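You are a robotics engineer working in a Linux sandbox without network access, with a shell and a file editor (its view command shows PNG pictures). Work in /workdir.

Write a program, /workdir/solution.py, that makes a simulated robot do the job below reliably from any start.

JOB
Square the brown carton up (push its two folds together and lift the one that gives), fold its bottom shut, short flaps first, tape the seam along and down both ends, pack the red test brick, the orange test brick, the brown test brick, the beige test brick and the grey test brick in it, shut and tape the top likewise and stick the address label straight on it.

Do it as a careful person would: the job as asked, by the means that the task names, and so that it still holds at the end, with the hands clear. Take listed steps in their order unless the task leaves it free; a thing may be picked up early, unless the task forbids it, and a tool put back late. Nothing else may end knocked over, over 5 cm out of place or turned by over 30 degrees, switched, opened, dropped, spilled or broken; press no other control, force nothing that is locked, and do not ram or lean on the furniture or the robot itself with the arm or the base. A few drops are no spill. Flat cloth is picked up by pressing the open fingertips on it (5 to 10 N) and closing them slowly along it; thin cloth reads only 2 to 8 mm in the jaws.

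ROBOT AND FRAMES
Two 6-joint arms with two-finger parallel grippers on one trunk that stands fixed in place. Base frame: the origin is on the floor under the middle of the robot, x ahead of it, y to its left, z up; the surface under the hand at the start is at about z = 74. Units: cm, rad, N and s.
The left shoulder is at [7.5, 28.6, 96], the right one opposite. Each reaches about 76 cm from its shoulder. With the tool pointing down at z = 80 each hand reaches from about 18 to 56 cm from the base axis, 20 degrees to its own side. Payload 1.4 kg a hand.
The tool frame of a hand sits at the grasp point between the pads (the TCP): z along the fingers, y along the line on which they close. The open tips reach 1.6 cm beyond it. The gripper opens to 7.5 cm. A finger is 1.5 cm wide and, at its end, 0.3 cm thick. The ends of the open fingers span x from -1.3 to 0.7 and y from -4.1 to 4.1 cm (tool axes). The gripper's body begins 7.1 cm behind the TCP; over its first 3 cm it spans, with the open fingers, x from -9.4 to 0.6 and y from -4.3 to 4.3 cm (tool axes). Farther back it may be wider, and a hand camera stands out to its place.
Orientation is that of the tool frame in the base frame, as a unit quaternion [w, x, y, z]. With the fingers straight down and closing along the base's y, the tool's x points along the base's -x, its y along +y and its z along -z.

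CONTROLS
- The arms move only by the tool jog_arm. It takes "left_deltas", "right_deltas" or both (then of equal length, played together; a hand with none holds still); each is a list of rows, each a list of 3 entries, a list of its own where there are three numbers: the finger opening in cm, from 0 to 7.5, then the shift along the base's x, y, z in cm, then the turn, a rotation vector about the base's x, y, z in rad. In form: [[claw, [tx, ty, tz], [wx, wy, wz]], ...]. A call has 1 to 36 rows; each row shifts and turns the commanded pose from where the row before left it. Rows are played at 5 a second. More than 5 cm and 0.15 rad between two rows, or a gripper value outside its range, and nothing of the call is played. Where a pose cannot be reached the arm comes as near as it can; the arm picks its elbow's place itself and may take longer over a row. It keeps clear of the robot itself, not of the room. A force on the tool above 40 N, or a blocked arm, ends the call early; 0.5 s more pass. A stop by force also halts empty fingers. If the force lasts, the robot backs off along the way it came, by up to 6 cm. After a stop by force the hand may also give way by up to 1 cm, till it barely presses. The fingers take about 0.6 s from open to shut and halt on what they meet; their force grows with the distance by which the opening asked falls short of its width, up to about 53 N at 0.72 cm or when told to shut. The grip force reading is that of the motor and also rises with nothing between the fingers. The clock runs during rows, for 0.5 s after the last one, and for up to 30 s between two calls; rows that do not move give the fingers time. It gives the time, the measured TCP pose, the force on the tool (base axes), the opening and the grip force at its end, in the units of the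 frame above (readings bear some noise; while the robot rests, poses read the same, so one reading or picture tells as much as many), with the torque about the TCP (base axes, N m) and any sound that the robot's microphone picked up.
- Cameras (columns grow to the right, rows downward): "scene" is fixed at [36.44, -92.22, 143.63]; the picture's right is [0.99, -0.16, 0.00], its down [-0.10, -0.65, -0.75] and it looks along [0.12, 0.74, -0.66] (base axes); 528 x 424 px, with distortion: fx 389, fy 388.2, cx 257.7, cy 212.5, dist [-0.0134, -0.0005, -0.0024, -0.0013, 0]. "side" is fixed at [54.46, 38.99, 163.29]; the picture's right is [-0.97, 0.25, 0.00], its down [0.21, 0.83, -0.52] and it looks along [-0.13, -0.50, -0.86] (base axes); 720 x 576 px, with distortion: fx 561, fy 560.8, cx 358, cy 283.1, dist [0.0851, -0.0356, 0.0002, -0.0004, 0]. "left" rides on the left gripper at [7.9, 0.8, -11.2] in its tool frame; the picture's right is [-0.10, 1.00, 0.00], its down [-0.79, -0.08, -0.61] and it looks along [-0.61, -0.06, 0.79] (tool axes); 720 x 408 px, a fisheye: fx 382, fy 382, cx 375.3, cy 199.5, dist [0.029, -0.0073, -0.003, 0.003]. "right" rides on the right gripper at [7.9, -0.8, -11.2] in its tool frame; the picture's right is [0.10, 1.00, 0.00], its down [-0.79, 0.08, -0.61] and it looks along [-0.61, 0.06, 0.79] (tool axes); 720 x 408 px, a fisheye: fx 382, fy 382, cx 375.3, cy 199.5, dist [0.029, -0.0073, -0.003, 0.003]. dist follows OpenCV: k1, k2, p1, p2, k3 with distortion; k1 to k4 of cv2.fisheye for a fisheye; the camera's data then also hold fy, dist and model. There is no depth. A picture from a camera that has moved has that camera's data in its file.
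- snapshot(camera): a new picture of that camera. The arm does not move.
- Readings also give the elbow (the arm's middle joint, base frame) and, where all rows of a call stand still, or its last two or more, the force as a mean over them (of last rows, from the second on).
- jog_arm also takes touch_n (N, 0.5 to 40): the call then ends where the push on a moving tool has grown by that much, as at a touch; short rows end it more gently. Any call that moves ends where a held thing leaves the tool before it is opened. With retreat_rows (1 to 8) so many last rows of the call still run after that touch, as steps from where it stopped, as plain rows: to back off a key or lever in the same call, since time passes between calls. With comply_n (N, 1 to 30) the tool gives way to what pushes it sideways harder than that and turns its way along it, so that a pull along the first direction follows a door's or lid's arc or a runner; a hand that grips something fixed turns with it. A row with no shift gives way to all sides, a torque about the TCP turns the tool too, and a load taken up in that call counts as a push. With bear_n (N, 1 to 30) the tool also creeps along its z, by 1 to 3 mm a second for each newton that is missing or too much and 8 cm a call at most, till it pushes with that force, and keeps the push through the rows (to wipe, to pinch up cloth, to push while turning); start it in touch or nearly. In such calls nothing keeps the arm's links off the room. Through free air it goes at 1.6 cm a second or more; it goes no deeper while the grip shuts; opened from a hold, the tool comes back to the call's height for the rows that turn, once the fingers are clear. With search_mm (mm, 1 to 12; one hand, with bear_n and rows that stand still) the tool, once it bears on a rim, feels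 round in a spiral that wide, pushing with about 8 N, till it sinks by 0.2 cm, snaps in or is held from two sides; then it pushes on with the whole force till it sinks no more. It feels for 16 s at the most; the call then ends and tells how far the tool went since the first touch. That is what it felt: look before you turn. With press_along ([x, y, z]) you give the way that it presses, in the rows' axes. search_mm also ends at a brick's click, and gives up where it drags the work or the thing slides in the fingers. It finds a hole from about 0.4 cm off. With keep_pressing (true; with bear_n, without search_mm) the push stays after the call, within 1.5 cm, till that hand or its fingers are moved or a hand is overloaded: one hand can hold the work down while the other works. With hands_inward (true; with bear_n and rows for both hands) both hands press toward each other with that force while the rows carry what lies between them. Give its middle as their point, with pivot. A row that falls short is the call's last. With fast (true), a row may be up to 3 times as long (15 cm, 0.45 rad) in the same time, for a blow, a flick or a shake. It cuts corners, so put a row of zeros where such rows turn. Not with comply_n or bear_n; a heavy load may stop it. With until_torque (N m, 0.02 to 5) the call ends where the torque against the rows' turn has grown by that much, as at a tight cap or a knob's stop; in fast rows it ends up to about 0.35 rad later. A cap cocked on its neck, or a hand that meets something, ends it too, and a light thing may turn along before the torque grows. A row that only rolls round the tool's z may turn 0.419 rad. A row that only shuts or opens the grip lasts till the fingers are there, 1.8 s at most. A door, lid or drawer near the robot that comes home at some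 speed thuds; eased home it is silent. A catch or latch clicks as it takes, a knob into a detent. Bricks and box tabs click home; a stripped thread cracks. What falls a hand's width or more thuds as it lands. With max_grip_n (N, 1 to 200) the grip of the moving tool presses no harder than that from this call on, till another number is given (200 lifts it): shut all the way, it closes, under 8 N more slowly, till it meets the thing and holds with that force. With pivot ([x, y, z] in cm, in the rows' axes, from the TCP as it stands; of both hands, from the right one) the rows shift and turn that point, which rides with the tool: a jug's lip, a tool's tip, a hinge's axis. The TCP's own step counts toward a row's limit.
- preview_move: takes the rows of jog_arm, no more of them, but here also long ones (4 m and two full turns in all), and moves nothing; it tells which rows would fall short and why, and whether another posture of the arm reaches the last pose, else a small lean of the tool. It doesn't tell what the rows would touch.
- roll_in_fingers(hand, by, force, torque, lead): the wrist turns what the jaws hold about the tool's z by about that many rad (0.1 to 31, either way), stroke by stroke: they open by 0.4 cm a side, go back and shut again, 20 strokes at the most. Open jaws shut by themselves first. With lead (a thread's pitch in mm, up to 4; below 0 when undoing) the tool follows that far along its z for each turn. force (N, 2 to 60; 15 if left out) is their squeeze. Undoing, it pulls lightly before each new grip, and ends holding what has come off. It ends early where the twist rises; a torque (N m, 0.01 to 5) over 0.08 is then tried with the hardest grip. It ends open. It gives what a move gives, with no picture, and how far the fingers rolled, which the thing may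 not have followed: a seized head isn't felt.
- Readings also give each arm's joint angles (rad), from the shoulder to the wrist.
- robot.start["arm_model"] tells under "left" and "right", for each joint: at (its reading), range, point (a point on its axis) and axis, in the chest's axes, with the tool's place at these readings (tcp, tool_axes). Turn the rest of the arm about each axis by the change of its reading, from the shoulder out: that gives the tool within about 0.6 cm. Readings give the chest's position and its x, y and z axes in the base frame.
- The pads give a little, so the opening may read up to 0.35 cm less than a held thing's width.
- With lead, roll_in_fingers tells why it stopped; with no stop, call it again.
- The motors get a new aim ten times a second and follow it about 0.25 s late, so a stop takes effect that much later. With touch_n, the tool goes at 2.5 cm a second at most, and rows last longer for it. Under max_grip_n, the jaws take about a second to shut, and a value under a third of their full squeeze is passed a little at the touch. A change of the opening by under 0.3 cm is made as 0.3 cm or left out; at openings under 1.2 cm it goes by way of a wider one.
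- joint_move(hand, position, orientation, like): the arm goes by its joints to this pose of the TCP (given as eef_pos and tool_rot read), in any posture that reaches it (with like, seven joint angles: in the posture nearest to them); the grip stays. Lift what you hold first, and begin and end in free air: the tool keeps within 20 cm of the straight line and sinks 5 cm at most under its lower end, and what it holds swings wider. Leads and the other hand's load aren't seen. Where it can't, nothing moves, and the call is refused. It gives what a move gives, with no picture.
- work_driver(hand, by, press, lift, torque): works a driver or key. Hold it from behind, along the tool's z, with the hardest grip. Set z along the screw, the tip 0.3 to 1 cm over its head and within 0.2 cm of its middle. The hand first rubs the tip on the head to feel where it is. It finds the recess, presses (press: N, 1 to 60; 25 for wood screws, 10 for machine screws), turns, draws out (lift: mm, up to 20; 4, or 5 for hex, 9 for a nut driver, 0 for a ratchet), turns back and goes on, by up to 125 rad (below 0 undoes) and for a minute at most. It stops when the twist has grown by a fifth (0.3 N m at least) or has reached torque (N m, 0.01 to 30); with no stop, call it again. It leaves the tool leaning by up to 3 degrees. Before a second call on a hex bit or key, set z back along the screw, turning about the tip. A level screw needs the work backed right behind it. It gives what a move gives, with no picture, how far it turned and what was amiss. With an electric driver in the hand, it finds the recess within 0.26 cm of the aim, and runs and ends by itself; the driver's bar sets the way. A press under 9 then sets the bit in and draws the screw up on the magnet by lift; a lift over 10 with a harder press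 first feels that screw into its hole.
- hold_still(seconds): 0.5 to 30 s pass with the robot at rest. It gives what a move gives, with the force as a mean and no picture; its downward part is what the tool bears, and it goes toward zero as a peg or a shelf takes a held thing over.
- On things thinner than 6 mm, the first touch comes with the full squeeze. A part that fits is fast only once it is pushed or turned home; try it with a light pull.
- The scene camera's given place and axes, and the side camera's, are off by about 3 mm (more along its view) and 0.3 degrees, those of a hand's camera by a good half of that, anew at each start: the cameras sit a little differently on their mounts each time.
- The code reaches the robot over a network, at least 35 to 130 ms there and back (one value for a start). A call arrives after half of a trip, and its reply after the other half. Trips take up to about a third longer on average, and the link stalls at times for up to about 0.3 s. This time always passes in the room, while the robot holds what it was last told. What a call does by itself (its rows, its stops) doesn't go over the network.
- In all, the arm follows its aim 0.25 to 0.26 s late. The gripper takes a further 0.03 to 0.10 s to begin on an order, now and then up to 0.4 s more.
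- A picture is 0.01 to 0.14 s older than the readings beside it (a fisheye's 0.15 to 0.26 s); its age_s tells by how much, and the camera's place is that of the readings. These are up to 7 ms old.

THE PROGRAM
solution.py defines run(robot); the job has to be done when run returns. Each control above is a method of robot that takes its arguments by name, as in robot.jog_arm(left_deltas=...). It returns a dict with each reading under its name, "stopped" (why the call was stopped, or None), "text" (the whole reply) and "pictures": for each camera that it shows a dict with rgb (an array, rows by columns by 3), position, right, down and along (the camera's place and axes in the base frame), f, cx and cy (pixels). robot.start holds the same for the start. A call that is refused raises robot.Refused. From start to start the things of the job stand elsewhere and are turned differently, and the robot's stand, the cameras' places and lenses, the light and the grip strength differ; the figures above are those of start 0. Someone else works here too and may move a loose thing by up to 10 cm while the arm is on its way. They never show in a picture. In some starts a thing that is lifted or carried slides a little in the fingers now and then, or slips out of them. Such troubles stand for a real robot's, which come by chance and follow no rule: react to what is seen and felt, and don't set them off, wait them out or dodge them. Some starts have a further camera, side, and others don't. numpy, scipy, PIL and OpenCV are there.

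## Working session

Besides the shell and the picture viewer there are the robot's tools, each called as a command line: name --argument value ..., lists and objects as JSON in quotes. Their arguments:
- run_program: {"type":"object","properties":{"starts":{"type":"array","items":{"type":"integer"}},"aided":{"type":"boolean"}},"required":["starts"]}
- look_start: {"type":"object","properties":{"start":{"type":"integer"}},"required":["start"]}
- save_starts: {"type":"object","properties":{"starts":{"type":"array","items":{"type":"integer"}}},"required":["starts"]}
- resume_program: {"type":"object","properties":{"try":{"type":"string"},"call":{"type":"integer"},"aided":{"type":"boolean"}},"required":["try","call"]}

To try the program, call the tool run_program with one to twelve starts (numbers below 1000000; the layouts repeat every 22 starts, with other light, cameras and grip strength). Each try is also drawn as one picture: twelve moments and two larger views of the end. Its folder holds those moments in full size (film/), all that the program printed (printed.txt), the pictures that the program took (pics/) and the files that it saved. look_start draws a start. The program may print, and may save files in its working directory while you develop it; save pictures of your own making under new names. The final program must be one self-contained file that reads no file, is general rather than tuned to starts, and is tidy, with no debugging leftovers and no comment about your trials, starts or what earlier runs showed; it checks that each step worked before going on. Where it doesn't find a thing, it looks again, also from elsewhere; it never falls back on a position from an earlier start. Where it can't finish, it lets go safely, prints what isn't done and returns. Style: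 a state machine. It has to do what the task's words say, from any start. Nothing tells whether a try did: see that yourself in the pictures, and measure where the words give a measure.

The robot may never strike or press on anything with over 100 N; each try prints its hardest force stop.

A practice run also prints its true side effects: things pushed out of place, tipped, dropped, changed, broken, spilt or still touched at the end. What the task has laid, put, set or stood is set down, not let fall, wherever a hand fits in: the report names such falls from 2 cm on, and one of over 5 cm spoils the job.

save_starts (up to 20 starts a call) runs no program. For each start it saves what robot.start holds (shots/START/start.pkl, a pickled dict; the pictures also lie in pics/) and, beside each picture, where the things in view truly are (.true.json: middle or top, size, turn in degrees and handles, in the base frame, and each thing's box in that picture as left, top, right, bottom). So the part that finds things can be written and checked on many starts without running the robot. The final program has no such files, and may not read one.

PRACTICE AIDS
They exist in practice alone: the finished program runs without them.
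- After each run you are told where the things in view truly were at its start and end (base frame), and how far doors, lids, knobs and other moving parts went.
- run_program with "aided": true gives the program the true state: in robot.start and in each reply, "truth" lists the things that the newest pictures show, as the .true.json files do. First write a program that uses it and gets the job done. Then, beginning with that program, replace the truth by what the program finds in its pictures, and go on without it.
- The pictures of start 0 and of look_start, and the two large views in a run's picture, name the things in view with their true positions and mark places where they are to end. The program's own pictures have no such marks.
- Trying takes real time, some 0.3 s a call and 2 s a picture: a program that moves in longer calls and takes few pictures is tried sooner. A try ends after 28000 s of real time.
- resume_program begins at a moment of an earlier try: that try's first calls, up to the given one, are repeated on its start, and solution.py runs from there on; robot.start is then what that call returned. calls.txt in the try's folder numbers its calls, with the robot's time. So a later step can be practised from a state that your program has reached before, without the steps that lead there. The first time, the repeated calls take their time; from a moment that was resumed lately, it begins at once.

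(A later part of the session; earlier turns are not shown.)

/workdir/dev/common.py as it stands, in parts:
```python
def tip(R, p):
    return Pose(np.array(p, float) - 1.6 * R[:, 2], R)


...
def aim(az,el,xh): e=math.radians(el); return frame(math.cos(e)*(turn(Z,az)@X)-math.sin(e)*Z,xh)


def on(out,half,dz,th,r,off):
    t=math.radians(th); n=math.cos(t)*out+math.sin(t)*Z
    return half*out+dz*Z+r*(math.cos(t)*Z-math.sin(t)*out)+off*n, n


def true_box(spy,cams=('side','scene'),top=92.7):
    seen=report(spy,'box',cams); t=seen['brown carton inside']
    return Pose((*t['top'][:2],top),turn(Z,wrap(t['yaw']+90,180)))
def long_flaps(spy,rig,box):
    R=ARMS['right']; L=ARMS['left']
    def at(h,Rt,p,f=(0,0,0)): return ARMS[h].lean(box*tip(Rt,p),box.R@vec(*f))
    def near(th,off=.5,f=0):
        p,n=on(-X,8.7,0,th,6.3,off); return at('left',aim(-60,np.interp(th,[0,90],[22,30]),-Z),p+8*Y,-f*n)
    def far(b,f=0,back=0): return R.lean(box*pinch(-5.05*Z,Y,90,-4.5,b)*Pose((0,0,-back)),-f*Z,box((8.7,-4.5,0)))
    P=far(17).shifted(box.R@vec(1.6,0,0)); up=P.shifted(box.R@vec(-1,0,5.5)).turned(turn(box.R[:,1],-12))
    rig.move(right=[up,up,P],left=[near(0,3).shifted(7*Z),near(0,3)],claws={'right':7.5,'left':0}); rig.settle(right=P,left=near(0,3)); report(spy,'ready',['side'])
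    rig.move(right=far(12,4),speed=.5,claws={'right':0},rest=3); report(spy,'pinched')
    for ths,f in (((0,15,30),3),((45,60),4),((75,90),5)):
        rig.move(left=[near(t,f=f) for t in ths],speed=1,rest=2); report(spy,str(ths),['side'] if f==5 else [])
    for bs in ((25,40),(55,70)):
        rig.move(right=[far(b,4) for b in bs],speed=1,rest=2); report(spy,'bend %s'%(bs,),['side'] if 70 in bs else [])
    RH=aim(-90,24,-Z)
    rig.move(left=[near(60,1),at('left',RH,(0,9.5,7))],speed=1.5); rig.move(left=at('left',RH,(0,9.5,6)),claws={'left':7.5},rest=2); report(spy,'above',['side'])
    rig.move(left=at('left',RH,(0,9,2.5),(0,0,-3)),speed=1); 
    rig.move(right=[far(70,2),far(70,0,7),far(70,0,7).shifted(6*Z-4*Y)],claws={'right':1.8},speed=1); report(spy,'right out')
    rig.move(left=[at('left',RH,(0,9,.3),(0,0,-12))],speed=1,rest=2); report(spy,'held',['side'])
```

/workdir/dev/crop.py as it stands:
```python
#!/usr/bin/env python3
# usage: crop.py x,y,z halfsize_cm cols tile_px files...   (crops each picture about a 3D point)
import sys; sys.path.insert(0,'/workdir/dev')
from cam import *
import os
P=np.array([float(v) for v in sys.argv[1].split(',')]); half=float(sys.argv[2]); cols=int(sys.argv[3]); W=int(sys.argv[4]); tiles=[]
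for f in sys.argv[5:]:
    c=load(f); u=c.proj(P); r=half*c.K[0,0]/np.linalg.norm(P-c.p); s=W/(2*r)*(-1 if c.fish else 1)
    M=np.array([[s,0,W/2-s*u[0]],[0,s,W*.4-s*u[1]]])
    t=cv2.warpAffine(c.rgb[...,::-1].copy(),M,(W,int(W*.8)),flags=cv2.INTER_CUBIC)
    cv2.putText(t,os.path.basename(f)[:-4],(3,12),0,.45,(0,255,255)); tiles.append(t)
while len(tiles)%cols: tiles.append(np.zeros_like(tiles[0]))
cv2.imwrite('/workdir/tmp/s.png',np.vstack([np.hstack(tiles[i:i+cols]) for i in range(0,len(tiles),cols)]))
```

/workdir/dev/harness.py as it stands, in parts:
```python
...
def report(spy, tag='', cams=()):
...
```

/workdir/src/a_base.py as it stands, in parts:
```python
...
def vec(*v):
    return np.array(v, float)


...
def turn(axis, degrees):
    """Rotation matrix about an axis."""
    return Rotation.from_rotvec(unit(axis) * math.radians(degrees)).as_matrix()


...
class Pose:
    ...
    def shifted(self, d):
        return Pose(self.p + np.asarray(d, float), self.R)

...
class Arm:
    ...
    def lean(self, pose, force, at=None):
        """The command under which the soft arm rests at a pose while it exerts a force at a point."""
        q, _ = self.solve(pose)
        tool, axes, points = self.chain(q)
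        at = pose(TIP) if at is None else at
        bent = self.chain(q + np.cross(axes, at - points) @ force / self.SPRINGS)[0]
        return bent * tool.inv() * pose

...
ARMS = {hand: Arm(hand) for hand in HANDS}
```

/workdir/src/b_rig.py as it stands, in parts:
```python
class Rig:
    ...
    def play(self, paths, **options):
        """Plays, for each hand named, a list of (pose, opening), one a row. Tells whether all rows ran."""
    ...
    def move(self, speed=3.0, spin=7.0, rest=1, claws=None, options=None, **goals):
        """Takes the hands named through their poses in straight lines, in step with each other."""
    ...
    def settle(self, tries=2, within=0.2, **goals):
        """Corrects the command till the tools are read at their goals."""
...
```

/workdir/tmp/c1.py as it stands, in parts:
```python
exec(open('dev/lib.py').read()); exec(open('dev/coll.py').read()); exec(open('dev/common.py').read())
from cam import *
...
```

View /workdir/tmp/s.png

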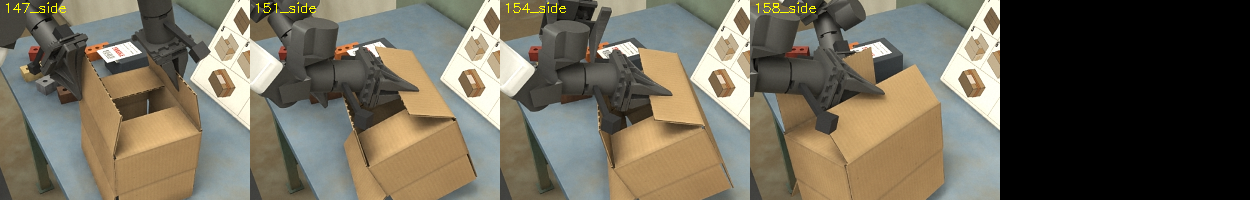

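```bash
cd /workdir
python3 - <<'E'
s=open('dev/common.py').read(); s=s[:s.index('def long_flaps')]
s+='''def long_flaps(spy,rig,box):
    R=ARMS['right']; L=ARMS['left']
    def at(h,Rt,p,f=(0,0,0)): return ARMS[h].lean(box*tip(Rt,p),box.R@vec(*f))
    def near(x,z,el,f=(0,0,0)): return at('right',aim(22,el,-Z),(x,2.5,z),f)
    def far(th,roll,w,r=5.6,f=(0,0,0),back=0):
        p,n=on(X,8.7,0,th,r,.17); Q=turn(-Y,roll)
        return at('left',Q@aim(-90,20,-Z),p+(8+back)*Y-Q@X*max(w,.35)/2,f)
    ready=far(0,0,0,back=7)
    rig.move(right=[near(-12,14,45),near(-12,7,45)],left=[ready.shifted(3*Z),ready],claws={'right':0,'left':7.5}); rig.settle(right=near(-12,7,45),left=ready)
    rig.move(left=rig.aim['left'].shifted(-7*box.R[:,1]),speed=1.5); report(spy,'ready',['side'])
    rig.move(left=far(0,0,0,f=(0,0,-2)),claws={'left':0},rest=3); report(spy,'pinched')
    rig.move(right=[near(-9,7,45,(2,0,0)),near(-5,6.5,45,(6,0,-2))],left=[far(0,0,0,f=(-1,0,-2)),far(0,0,0,f=(-4,0,-2))],speed=1,rest=2); report(spy,'near 1')
    rig.move(right=near(-3,4,50,(4,0,-5)),left=far(0,0,0,f=(-3,0,-2)),speed=1,rest=2); report(spy,'near 2')
    rig.move(right=near(-2.8,.3,55,(0,0,-7)),left=far(0,0,0,f=(0,0,-2)),speed=1,rest=2); report(spy,'near 3',['side'])
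    rig.move(left=[far(t,t+6,0,f=(0,0,-2)) for t in (20,40,56)],speed=1,spin=5,rest=2); report(spy,'far 56',['side'])
    rig.play({'left':[(far(52,roll,w,f=(-1,0,-2)),w) for roll,w in zip(np.linspace(56,0,12),np.linspace(1.5,7.5,12))]}); report(spy,'opened',['side'])
    rig.move(left=[far(70,0,7.5,5.3,(-1,0,-6)),far(90,0,7.5,4.9,(0,0,-13))],speed=1,rest=2); report(spy,'pressed')
    rig.move(right=[near(-5,6,50),near(-10,12,50).shifted(-8*Y)]); report(spy,'held',['side'])
'''
open('dev/common.py','w').write(s)
E
dev/x 25 98 <<'E'
def experiment(spy, rig):
    spy.verbose=False
    box=true_box(spy,['side']); long_flaps(spy,rig,box)
E
```

```text
built e25
```

resume_program --try "025_start4" --call 98 --aided true

```text
start 4: the program ran to its end; ended at 392 s after 18 calls; force stops 0; side effects: carton back bottom is still touched; carton front bottom is still touched; picture: runs/029_start4/film.png
truly, at the start (base frame, cm): brown carton middle [47.0, -11.5, 74.2], turned -90.0 degrees; test brick middle [41.1, 32.6, 75.6], turned -29.0 degrees; brown carton inside top [42.5, -11.5, 82.8], turned -90.0 degrees; test brick middle [56.7, 25.4, 75.6], turned 179.0 degrees; test brick middle [41.7, 8.1, 75.6], turned 173.0 degrees; test brick middle [36.0, 24.0, 75.6], turned 2.0 degrees; test brick middle [38.1, 16.0, 75.6], turned 20.0 degrees; address label middle [58.5, 13.0, 81.5], turned -90.0 degrees; brown carton left bottom flap middle [38.0, -8.0, 74.9], turned to 0.0 degrees (shut 90.0, open 0.0); brown carton front bottom flap middle [37.6, -11.5, 74.2], turned to 0.0 degrees (shut 90.0, open 0.0); brown carton left wall middle [47.0, -8.0, 74.9], turned to 2.0 degrees (shut 90.0, open 0.0); brown carton back bottom flap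 middle [37.6, -28.5, 75.2], turned to 0.0 degrees (shut 90.0, open 0.0); brown carton right bottom flap middle [38.0, -32.0, 74.5], turned to -0.0 degrees (shut 90.0, open 0.0); brown carton left top flap middle [56.0, -8.0, 74.9], turned to 0.0 degrees (shut 90.0, open 0.0); brown carton back wall middle [47.0, -28.5, 75.2], turned to 178.0 degrees (shut 90.0, open 0.0); label feeder middle [61.1, 13.0, 77.7], turned -90.0 degrees
truly, at the end (base frame, cm): brown carton middle [34.7, -24.3, 87.6], turned -89.0 degrees; test brick middle [41.1, 32.6, 75.6], turned -29.0 degrees; brown carton inside top [43.4, -24.3, 92.1], turned -89.0 degrees; test brick middle [56.7, 25.4, 75.6], turned 179.0 degrees; test brick middle [41.7, 8.1, 75.6], turned 173.0 degrees; test brick middle [36.0, 24.0, 75.6], turned 2.0 degrees; test brick middle [38.1, 16.0, 75.6], turned 20.0 degrees; address label middle [58.5, 13.0, 81.5], turned -90.0 degrees; brown carton left bottom flap middle [43.2, -16.6, 92.4], turned to 89.5 degrees (shut 90.0, open 0.0); brown carton left wall middle [43.3, -12.3, 87.6], turned to 88.4 degrees (shut 90.0, open 0.0); brown carton back bottom flap middle [48.6, -24.7, 95.2], turned to 54.4 degrees (shut 90.0, open 0.0); brown carton front bottom flap middle [39.0, -24.3, 93.4], turned to 81.0 degrees (shut 90.0, open 0.0); brown carton back wall middle [52.1, -24.6, 87.6], turned to 91.6 degrees (shut 90.0, open 0.0); brown carton left top flap middle [43.3, -12.3, 78.7], turned to -0.0 degrees (shut 90.0, open 0.0); brown carton right bottom flap middle [43.6, -32.4, 92.3], turned to 90.0 degrees (shut 90.0, open 0.0); brown carton back top flap middle [51.9, -24.6, 78.3], turned to 1.9 degrees (shut 90.0, open 0.0)
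truly, parts that move: brown carton left bottom flap turns from 90 (shut) to 0 (open) degrees: 0 at the start, 0 to 92 on the way, 89.5 at the end; brown carton front bottom flap turns from 90 (shut) to 0 (open) degrees: 0 at the start, 0 to 90.3 on the way, 81 at the end; brown carton left wall turns from 90 (shut) to 0 (open) degrees: 2 at the start, 2 to 90.3 on the way, 88.4 at the end; brown carton back bottom flap turns from 90 (shut) to 0 (open) degrees: 0 at the start, -3.4 to 58.4 on the way, 54.4 at the end; brown carton right bottom flap turns from 90 (shut) to 0 (open) degrees: -0 at the start, -0 to 90 on the way, 90 at the end; brown carton left top flap turns from 90 (shut) to 0 (open) degrees: 0 at the start, 0 to 0 on the way, -0 at the end; brown carton back wall turns from 90 (shut) to 0 (open) degrees: 178 at the start, 89.7 to 178 on the way, 91.6 at the end; brown carton right wall turns from 90 (shut) to 0 (open) degrees: 87.7 at the start, 87.7 to 90.2 on the way, 90.2 at the end
```

```bash
cd /workdir; dev/o 150; tail -1 $(dev/l)/calls.txt; python3 dev/crop.py 41,-25,95 24 5 250 $(ls $(dev/l)/pics/*side.png | sed -n '3,9p')
```

```text
   TRUE box kbf 0; kw 92; fbf 0; lbf 92; ltf -0; lw 88; rbf 90; rw 88; carton [33.1, -23.7, 87.6] yaw -93.0 tilt 90
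   TRUE ready kbf 0; kw 92; fbf 0; ftf 1; lbf 92; ltf -0; lw 88; rbf 90; carton [33.1, -23.7, 87.6] yaw -93.0 tilt 90
   TRUE pinched kbf -3; kw 92; fbf 0; ftf 1; lbf 89; ltf -0; lw 88; rbf 90; carton [32.9, -23.9, 87.7] yaw -92.0 tilt 90
   TRUE near 1 kbf 1; kw 92; fbf 15; ftf 1; lbf 89; ltf -0; lw 88; rbf 90; carton [34.5, -24.5, 87.8] yaw -91.0 tilt 91
   TRUE near 2 kbf 0; kw 92; fbf 46; ftf 0; lbf 89; lw 88; rbf 90; rw 88; carton [34.8, -24.4, 87.6] yaw -90.0 tilt 90
   TRUE near 3 kbf -1; kw 92; fbf 90; ftf 3; lbf 90; lw 88; rbf 90; rw 88; carton [34.4, -24.4, 87.6] yaw -90.0 tilt 90
   TRUE far 56 kbf 58; kw 90; fbf 90; ftf 4; lbf 90; ltf -0; lw 90; rbf 90; carton [34.2, -24.4, 87.6] yaw -90.0 tilt 90
   TRUE opened kbf 40; kw 90; fbf 90; ftf 4; lbf 90; lw 90; rbf 90; rw 90; carton [34.1, -24.4, 87.6] yaw -90.0 tilt 90
   TRUE pressed kbf 55; kw 91; fbf 85; ftf 2; lbf 90; ltf -0; lw 89; rbf 90; carton [34.7, -24.3, 87.6] yaw -90.0 tilt 90
   TRUE held kbf 54; ktf 2; kw 92; fbf 81; lbf 90; ltf -0; lw 88; rbf 90; carton [34.7, -24.3, 87.6] yaw -89.0 tilt 90
116 392.4 s snapshot
```

View /workdir/tmp/s.png

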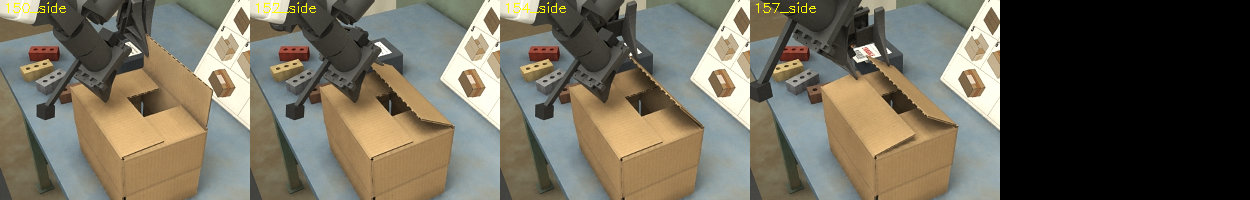

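```bash
cd /workdir; ls; ls exps src dev
```

```text
__pycache__
dev
exps
pics
runs
shots
solution.py
src
start0
tmp
dev:
cam.py
coll.py
common.py
crop.py
harness.py
ident.py
kin.py
l
layouts.py
lib.py
o
sheet.py
x

exps:
e0.py
e1.py
e10.py
e11.py
e12.py
e13.py
e14.py
e15.py
e16.py
e17.py
e18.py
e19.py
e2.py
e20.py
e21.py
e22.py
e23.py
e24.py
e25.py
e3.py
e4.py
e5.py
e6.py
e7.py
e8.py
e9.py

src:
a_base.py
b_rig.py
```

```bash
cd /workdir; cat src/a_base.py src/b_rig.py
```

```text
import math
import re

import cv2
import numpy as np
from scipy.optimize import least_squares
from scipy.spatial.transform import Rotation

X, Y, Z = np.eye(3)
HANDS = ("left", "right")
OPEN = 7.5
TABLE = 74.0
TIP = np.array([0, 0, 1.6])


def vec(*v):
    return np.array(v, float)


def unit(v):
    v = np.asarray(v, float)
    return v / np.linalg.norm(v)


def turn(axis, degrees):
    """Rotation matrix about an axis."""
    return Rotation.from_rotvec(unit(axis) * math.radians(degrees)).as_matrix()


def from_rotvec(v):
    return Rotation.from_rotvec(v).as_matrix()


def rotvec(R):
    return Rotation.from_matrix(R).as_rotvec()


def frame(z, x_hint):
    """Tool axes with the fingers along z and the camera's side towards x_hint."""
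    z = unit(z)
    x = unit(np.asarray(x_hint, float) - z * np.dot(x_hint, z))
    return np.column_stack([x, np.cross(z, x), z])


def wrap(degrees, period=360.0):
    return (degrees + period / 2) % period - period / 2


class Pose:
    """A place and axes; a * b chains two poses, a(points) maps points."""

    def __init__(self, p=(0, 0, 0), R=None):
        self.p = np.array(p, float)
        self.R = np.eye(3) if R is None else np.array(R, float)

    def __mul__(self, other):
        return Pose(self.p + self.R @ other.p, self.R @ other.R)

    def __call__(self, points):
        return np.asarray(points, float) @ self.R.T + self.p

    def inv(self):
        return Pose(-self.R.T @ self.p, self.R.T)

    def shifted(self, d):
        return Pose(self.p + np.asarray(d, float), self.R)

    def turned(self, R, about=None):
        about = self.p if about is None else np.asarray(about, float)
        return Pose(about + R @ (self.p - about), R @ self.R)

    def towards(self, other, t):
        return Pose(self.p + t * (other.p - self.p), from_rotvec(t * rotvec(other.R @ self.R.T)) @ self.R)

    def gap(self, other):
        """Distance in cm and angle in degrees to another pose."""
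        return np.linalg.norm(other.p - self.p), math.degrees(np.linalg.norm(rotvec(other.R @ self.R.T)))


class Arm:
    """The six joints of one arm in closed form; the left arm mirrors the right."""

    LIMITS = np.array([[-148, 173], [-88, 118], [14, 175], [-88, 88], [2, 178], [-118, 118]], float)
    RESERVE = np.array([[3, -3], [3, -3], [12, -3], [3, -3], [3, -3], [3, -3]], float)
    SPRINGS = np.radians([8000, 8000, 8000, 1000, 1000, 1000])  # N cm per degree
    UPPER, FORE, FORE_TILT, WRIST, HAND, OFFSET = 26.4, 25.22, 13.76, 7.4, 16.63, 4.4

    def __init__(self, hand):
        self.sign = 1 if hand == "right" else -1
        self.base = vec(6, -30 * self.sign, 96)

    def solve(self, pose):
        """Joint angles in degrees for a pose, and the reach left over in cm."""
        x, _, z = pose.R.T
        wrist = pose.p - self.OFFSET * x - self.HAND * z - self.base
        out = unit(vec(wrist[0], wrist[1], 0))
        pitch = math.atan2(-z[2], z @ out)
        yaw = math.asin(np.clip(z @ np.cross(Z, out), -1, 1))
        under = -math.sin(pitch) * out - math.cos(pitch) * Z
        roll = math.atan2(np.cross(under, x) @ z, under @ x)
        r, h = wrist @ out - 2 - self.WRIST * math.cos(pitch), wrist[2] + self.WRIST * math.sin(pitch)
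        span = math.hypot(r, h)
        bend = math.acos(np.clip((span ** 2 - self.UPPER ** 2 - self.FORE ** 2) / (2 * self.UPPER * self.FORE), -1, 1))
        lean = math.atan2(r, h) - math.atan2(self.FORE * math.sin(bend), self.UPPER + self.FORE * math.cos(bend))
        swing, lean, bend, pitch, yaw, roll = np.degrees([math.atan2(out[1], out[0]), lean, bend, pitch, yaw, roll])
        elbow = bend + self.FORE_TILT
        q = vec(self.sign * swing, lean, elbow, wrap(pitch - lean - elbow + 90), 90 - self.sign * yaw, self.sign * roll)
        return q, self.UPPER + self.FORE - span

    def chain(self, q):
        """The tool's pose at these joint angles, with each joint's axis and a point on it."""
        s = self.sign
        R, at = turn(Z, s * q[0]), self.base
        axes, points = [s * Z], [at]
        links = [(2 * X, Y, q[1]), (self.UPPER * Z, Y, q[2] - 90),
                 (self.FORE * (turn(Y, -self.FORE_TILT) @ X), Y, q[3]),
                 (self.WRIST * X, -s * Z, q[4] - 90), (0 * X, s * X, q[5])]
        for link, axis, angle in links:
            at = at + R @ link
            axes.append(R @ axis)
            points.append(at)
            R = R @ turn(axis, angle)
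        tool = Pose(at, R) * Pose((self.HAND, 0, -self.OFFSET), frame(X, -Z))
        return tool, np.array(axes), np.array(points)

    def lean(self, pose, force, at=None):
        """The command under which the soft arm rests at a pose while it exerts a force at a point."""
        q, _ = self.solve(pose)
        tool, axes, points = self.chain(q)
        at = pose(TIP) if at is None else at
        bent = self.chain(q + np.cross(axes, at - points) @ force / self.SPRINGS)[0]
        return bent * tool.inv() * pose

    def nearest(self, pose):
        """The pose itself if it is within reach, else one that keeps its fingertips and gives up some of its turn."""
        low, high = (self.LIMITS + self.RESERVE).T
        q, spare = self.solve(pose)
        if spare > 0 and (low <= q).all() and (q <= high).all():
            return pose

        def miss(angles):
            tool = self.chain(angles)[0]
            return np.r_[tool(TIP) - pose(TIP), 4 * rotvec(tool.R @ pose.R.T)]

        return self.chain(least_squares(miss, np.clip(q, low + 0.1, high - 0.1), bounds=(low, high), max_nfev=25).x)[0]

    def margin(self, *poses):
        """Degrees to the nearest joint limit over these poses; a cm of spare reach counts as ten."""
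        worst = np.inf
        for pose in poses:
            q, spare = self.solve(pose)
            worst = min(worst, (q - self.LIMITS[:, 0]).min(), (self.LIMITS[:, 1] - q).min(), 10 * spare)
        return worst


ARMS = {hand: Arm(hand) for hand in HANDS}


class Rig:
    """Both arms: keeps track of the commanded poses and plays paths as rows."""

    def __init__(self, robot):
        self.robot = robot
        self.last = robot.start
        self.aim = {h: self.pose(h) for h in HANDS}
        self.claw = {h: OPEN for h in HANDS}

    def pose(self, hand):
        w, x, y, z = self.last[hand + "_tool_rot"]
        return Pose(self.last[hand + "_eef_pos"], Rotation.from_quat([x, y, z, w]).as_matrix())

    def joints(self, hand):
        return np.degrees(np.delete(self.last[hand + "_joint angles"], 2))

    def force(self, hand):
        return np.array(self.last.get(hand + "_mean force", self.last[hand + "_wrist_force"]))

    def width(self, hand):
        return self.last[hand + "_grip_width"]

    def play(self, paths, **options):
        """Plays, for each hand named, a list of (pose, opening), one a row. Tells whether all rows ran."""
        paths = {h: [(ARMS[h].nearest(pose), claw) for pose, claw in path] for h, path in paths.items()}
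        count = max(len(path) for path in paths.values())
        paths = {h: list(path) + [path[-1]] * (count - len(path)) for h, path in paths.items()}
        calls = -(-count // 36)
        size = -(-count // calls)
        for first in range(0, count, size):
            parts = {h: path[first:first + size] for h, path in paths.items()}
            rows = {h + "_deltas": [[float(claw), (b.p - a.p).tolist(), rotvec(b.R @ a.R.T).tolist()]
                                    for a, (b, claw) in zip([self.aim[h]] + [p for p, _ in part], part)]
                    for h, part in parts.items()}
            self.last = self.robot.jog_arm(**rows, **options)
            for hand, part in parts.items():
                self.aim[hand], self.claw[hand] = part[-1]
            short = re.search(r"out of reach.*?row (\d+)", self.last["text"])
            if self.last["stopped"] or short:
                for hand, part in parts.items():
                    self.aim[hand] = self.pose(hand) if self.last["stopped"] else part[int(short[1]) - 1][0]
                return False
        return True

    def move(self, speed=3.0, spin=7.0, rest=1, claws=None, options=None, **goals):
        """Takes the hands named through their poses in straight lines, in step with each other."""
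        goals = {h: [g] if isinstance(g, Pose) else list(g) for h, g in goals.items()}
        claws = {**self.claw, **(claws or {})}
        paths = {h: [] for h in goals}
        here = dict(self.aim)
        for k in range(max(len(g) for g in goals.values())):
            there = {h: g[min(k, len(g) - 1)] for h, g in goals.items()}
            gaps = [here[h].gap(there[h]) for h in goals]
            n = max(1, *(math.ceil(max(d / speed, a / spin) - 1e-6) for d, a in gaps))
            for h in goals:
                paths[h] += [(here[h].towards(there[h], (i + 1) / n), claws[h]) for i in range(n)]
            here = there
        return self.play({h: path + [path[-1]] * rest for h, path in paths.items()}, **(options or {}))

    def grip(self, hand, claw, rows=3, **options):
        return self.play({hand: [(self.aim[hand], claw)] * rows}, **options)

    def settle(self, tries=2, within=0.2, **goals):
        """Corrects the command till the tools are read at their goals."""
        for _ in range(tries):
            gaps = {h: self.pose(h).gap(g) for h, g in goals.items()}
            fixes = {h: Pose(self.aim[h].p + g.p - self.pose(h).p, g.R @ self.pose(h).R.T @ self.aim[h].R)
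                     for h, g in goals.items() if gaps[h][0] > within or gaps[h][1] > 1.5}
            if not fixes:
                break
            self.move(**fixes)

    def swing(self, hand, pose, like=None):
        """Goes to a pose by the joints."""
        x, y, z, w = Rotation.from_matrix(pose.R).as_quat()
        extra = {} if like is None else {"like": np.insert(np.radians(like), 2, 0.0).tolist()}
        self.last = self.robot.joint_move(hand=hand, position=pose.p.tolist(), orientation=[w, x, y, z], **extra)
        self.aim[hand] = pose
```

```bash
cd /workdir; cat dev/common.py dev/x dev/o; cat exps/e25.py exps/e9.py
```

```text
def tip(R, p):
    return Pose(np.array(p, float) - 1.6 * R[:, 2], R)


def gun_grip(g, nose_side, at=-20.3, dz=-0.4):
    g = math.radians(g)
    return Pose((at, 3.2, dz), frame((math.sin(g), 0, -math.cos(g)), (1 if nose_side else -1, 0, 0)))


def gun_upright(p, u, h):
    h = math.radians(h); x = -(math.cos(h) * u + math.sin(h) * Z); s = np.cross(Z, u)
    return Pose(p, np.column_stack([x, np.cross(s, x), s]))


def gun_lying(handle, yaw):
    R = turn(Z, yaw)
    return Pose(vec(handle[0], handle[1], 76.9) + R @ vec(23.3, -3.2, 0), R)


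def show(spy, name):
    for t in T(spy, name): print('   ', {k: v for k, v in t.items() if k not in ('box',)})


def true_gun(spy, guess):
    """Full true pose of the gun from centre, handle and tilt (guess picks the branch)."""
    t = T(spy, 'red tape gun')[0]
    c, hd = np.array(t['centre']), np.array(t['handles'][0])
    def res(w):
        R = from_rotvec(w) @ guess.R
        return np.r_[R @ vec(9.34, 1.70, 0) - (c - hd), (R[2, 2] - math.cos(math.radians(t['tilt']))) * 9, 0.5 * w]
    R = from_rotvec(least_squares(res, np.zeros(3)).x) @ guess.R
    return Pose(c + R @ vec(13.96, -4.9, 0), R)


def pinch(c,u,ang,s,bend,sign=-1,beta=0):
    v=np.cross(u,Z); Rc=turn(u,ang); hinge=c+Rc@(-5.05*v+8.7*Z)+s*u
    Rf=turn(u,ang-bend)
    z=Rf@(math.cos(math.radians(beta))*v+math.sin(math.radians(beta))*u); n=Rf@Z*sign
    return Pose(hinge-Rf@v*6.8,np.column_stack([np.cross(n,z),n,z]))


def aim(az,el,xh): e=math.radians(el); return frame(math.cos(e)*(turn(Z,az)@X)-math.sin(e)*Z,xh)


def on(out,half,dz,th,r,off):
    t=math.radians(th); n=math.cos(t)*out+math.sin(t)*Z
    return half*out+dz*Z+r*(math.cos(t)*Z-math.sin(t)*out)+off*n, n


def true_box(spy,cams=('side','scene'),top=92.7):
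    seen=report(spy,'box',cams); t=seen['brown carton inside']
    return Pose((*t['top'][:2],top),turn(Z,wrap(t['yaw']+90,180)))
def long_flaps(spy,rig,box):
    R=ARMS['right']; L=ARMS['left']
    def at(h,Rt,p,f=(0,0,0)): return ARMS[h].lean(box*tip(Rt,p),box.R@vec(*f))
    def near(x,z,el,f=(0,0,0)): return at('right',aim(22,el,-Z),(x,2.5,z),f)
    def far(th,roll,w,r=5.6,f=(0,0,0),back=0):
        p,n=on(X,8.7,0,th,r,.17); Q=turn(-Y,roll)
        return at('left',Q@aim(-90,20,-Z),p+(8+back)*Y-Q@X*max(w,.35)/2,f)
    ready=far(0,0,0,back=7)
    rig.move(right=[near(-12,14,45),near(-12,7,45)],left=[ready.shifted(3*Z),ready],claws={'right':0,'left':7.5}); rig.settle(right=near(-12,7,45),left=ready)
    rig.move(left=rig.aim['left'].shifted(-7*box.R[:,1]),speed=1.5); report(spy,'ready',['side'])
    rig.move(left=far(0,0,0,f=(0,0,-2)),claws={'left':0},rest=3); report(spy,'pinched')
    rig.move(right=[near(-9,7,45,(2,0,0)),near(-5,6.5,45,(6,0,-2))],left=[far(0,0,0,f=(-1,0,-2)),far(0,0,0,f=(-4,0,-2))],speed=1,rest=2); report(spy,'near 1')
    rig.move(right=near(-3,4,50,(4,0,-5)),left=far(0,0,0,f=(-3,0,-2)),speed=1,rest=2); report(spy,'near 2')
    rig.move(right=near(-2.8,.3,55,(0,0,-7)),left=far(0,0,0,f=(0,0,-2)),speed=1,rest=2); report(spy,'near 3',['side'])
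    rig.move(left=[far(t,t+6,0,f=(0,0,-2)) for t in (20,40,56)],speed=1,spin=5,rest=2); report(spy,'far 56',['side'])
    rig.play({'left':[(far(52,roll,w,f=(-1,0,-2)),w) for roll,w in zip(np.linspace(56,0,12),np.linspace(1.5,7.5,12))]}); report(spy,'opened',['side'])
    rig.move(left=[far(70,0,7.5,5.3,(-1,0,-6)),far(90,0,7.5,4.9,(0,0,-13))],speed=1,rest=2); report(spy,'pressed')
    rig.move(right=[near(-5,6,50),near(-10,12,50).shifted(-8*Y)]); report(spy,'held',['side'])
#!/bin/bash
# usage: dev/x [try call] < experiment source
cd /workdir; mkdir -p exps; n=$(ls exps | wc -l); cat > exps/e$n.py
if [ -n "$1" ]; then R="($((10#$1)), $2)"; else R=None; fi
(cat src/a_base.py src/b_rig.py $(ls src/c_*.py 2>/dev/null) dev/harness.py $(ls dev/common.py 2>/dev/null) exps/e$n.py; echo; echo "RESUME = $R") > solution.py; python3 -m py_compile solution.py && echo built e$n
#!/bin/bash
# print the latest log, trimmed
cd /workdir; cat $(dev/l)/log.txt | sed 's/stops so far.*//' | grep -v '^#[0-9]* t[0-9]* \(jog\|hol\) .* $' | cut -c1-${1:-220}
def experiment(spy, rig):
    spy.verbose=False
    box=true_box(spy,['side']); long_flaps(spy,rig,box)
def experiment(spy, rig):
    G=gun_lying((39.5,-56.9),10); A=gun_grip(20,False); B=gun_grip(15,True,at=-19.3)
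    rig.move(right=[(G*A).shifted([0,0,14]),(G*A).shifted([0,0,6])],claws={'right':5.5}); rig.settle(right=(G*A).shifted([0,0,6]))
    report(spy,'above',['right'])
    rig.move(right=rig.aim['right'].shifted([0,0,-6]),speed=1.5); rig.settle(right=G*A)
    report(spy,'at',['right'])
    rig.grip('right',0)
    rig.move(right=rig.aim['right'].shifted([0,0,4]),speed=1,rest=2)
    report(spy,'lifted',['right']); show(spy,'red tape gun')
    S=gun_lying((40,-63),60)
    rig.move(right=(S*A).shifted([0,0,4]),speed=2,spin=5)
    rig.move(right=(S*A).shifted([0,0,0.3]),speed=1,rest=2); rig.settle(right=S*A)
    rig.grip('right',5.5)
    rig.move(right=rig.aim['right'].shifted([0,0,9]))
    report(spy,'staged',['right']); show(spy,'red tape gun')
    t=T(spy,'red tape gun')[0]; S=gun_lying(t['handles'][0],t['yaw'] if abs(wrap(t['yaw']-60))<90 else t['yaw']+180)
    print(ARMS['right'].solve(S*A),ARMS['right'].solve(S*B))
    up=(S*B).shifted([0,0,9])
    mid=Pose(up.p,turn(Z,-90)@(S*gun_grip(0,False)).R)
    rig.move(right=[mid,up.turned(turn(Z,0))],spin=8); rig.settle(right=up)
    report(spy,'aboveB',['right'])
    rig.move(right=rig.aim['right'].shifted([0,0,-9]),speed=1.5); rig.settle(right=S*B)
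    rig.grip('right',0)
    report(spy,'gripB',['right']); show(spy,'red tape gun')
    rig.move(right=rig.aim['right'].shifted([0,0,6]),speed=1,rest=2)
    report(spy,'liftB',['right','side']); show(spy,'red tape gun')
```

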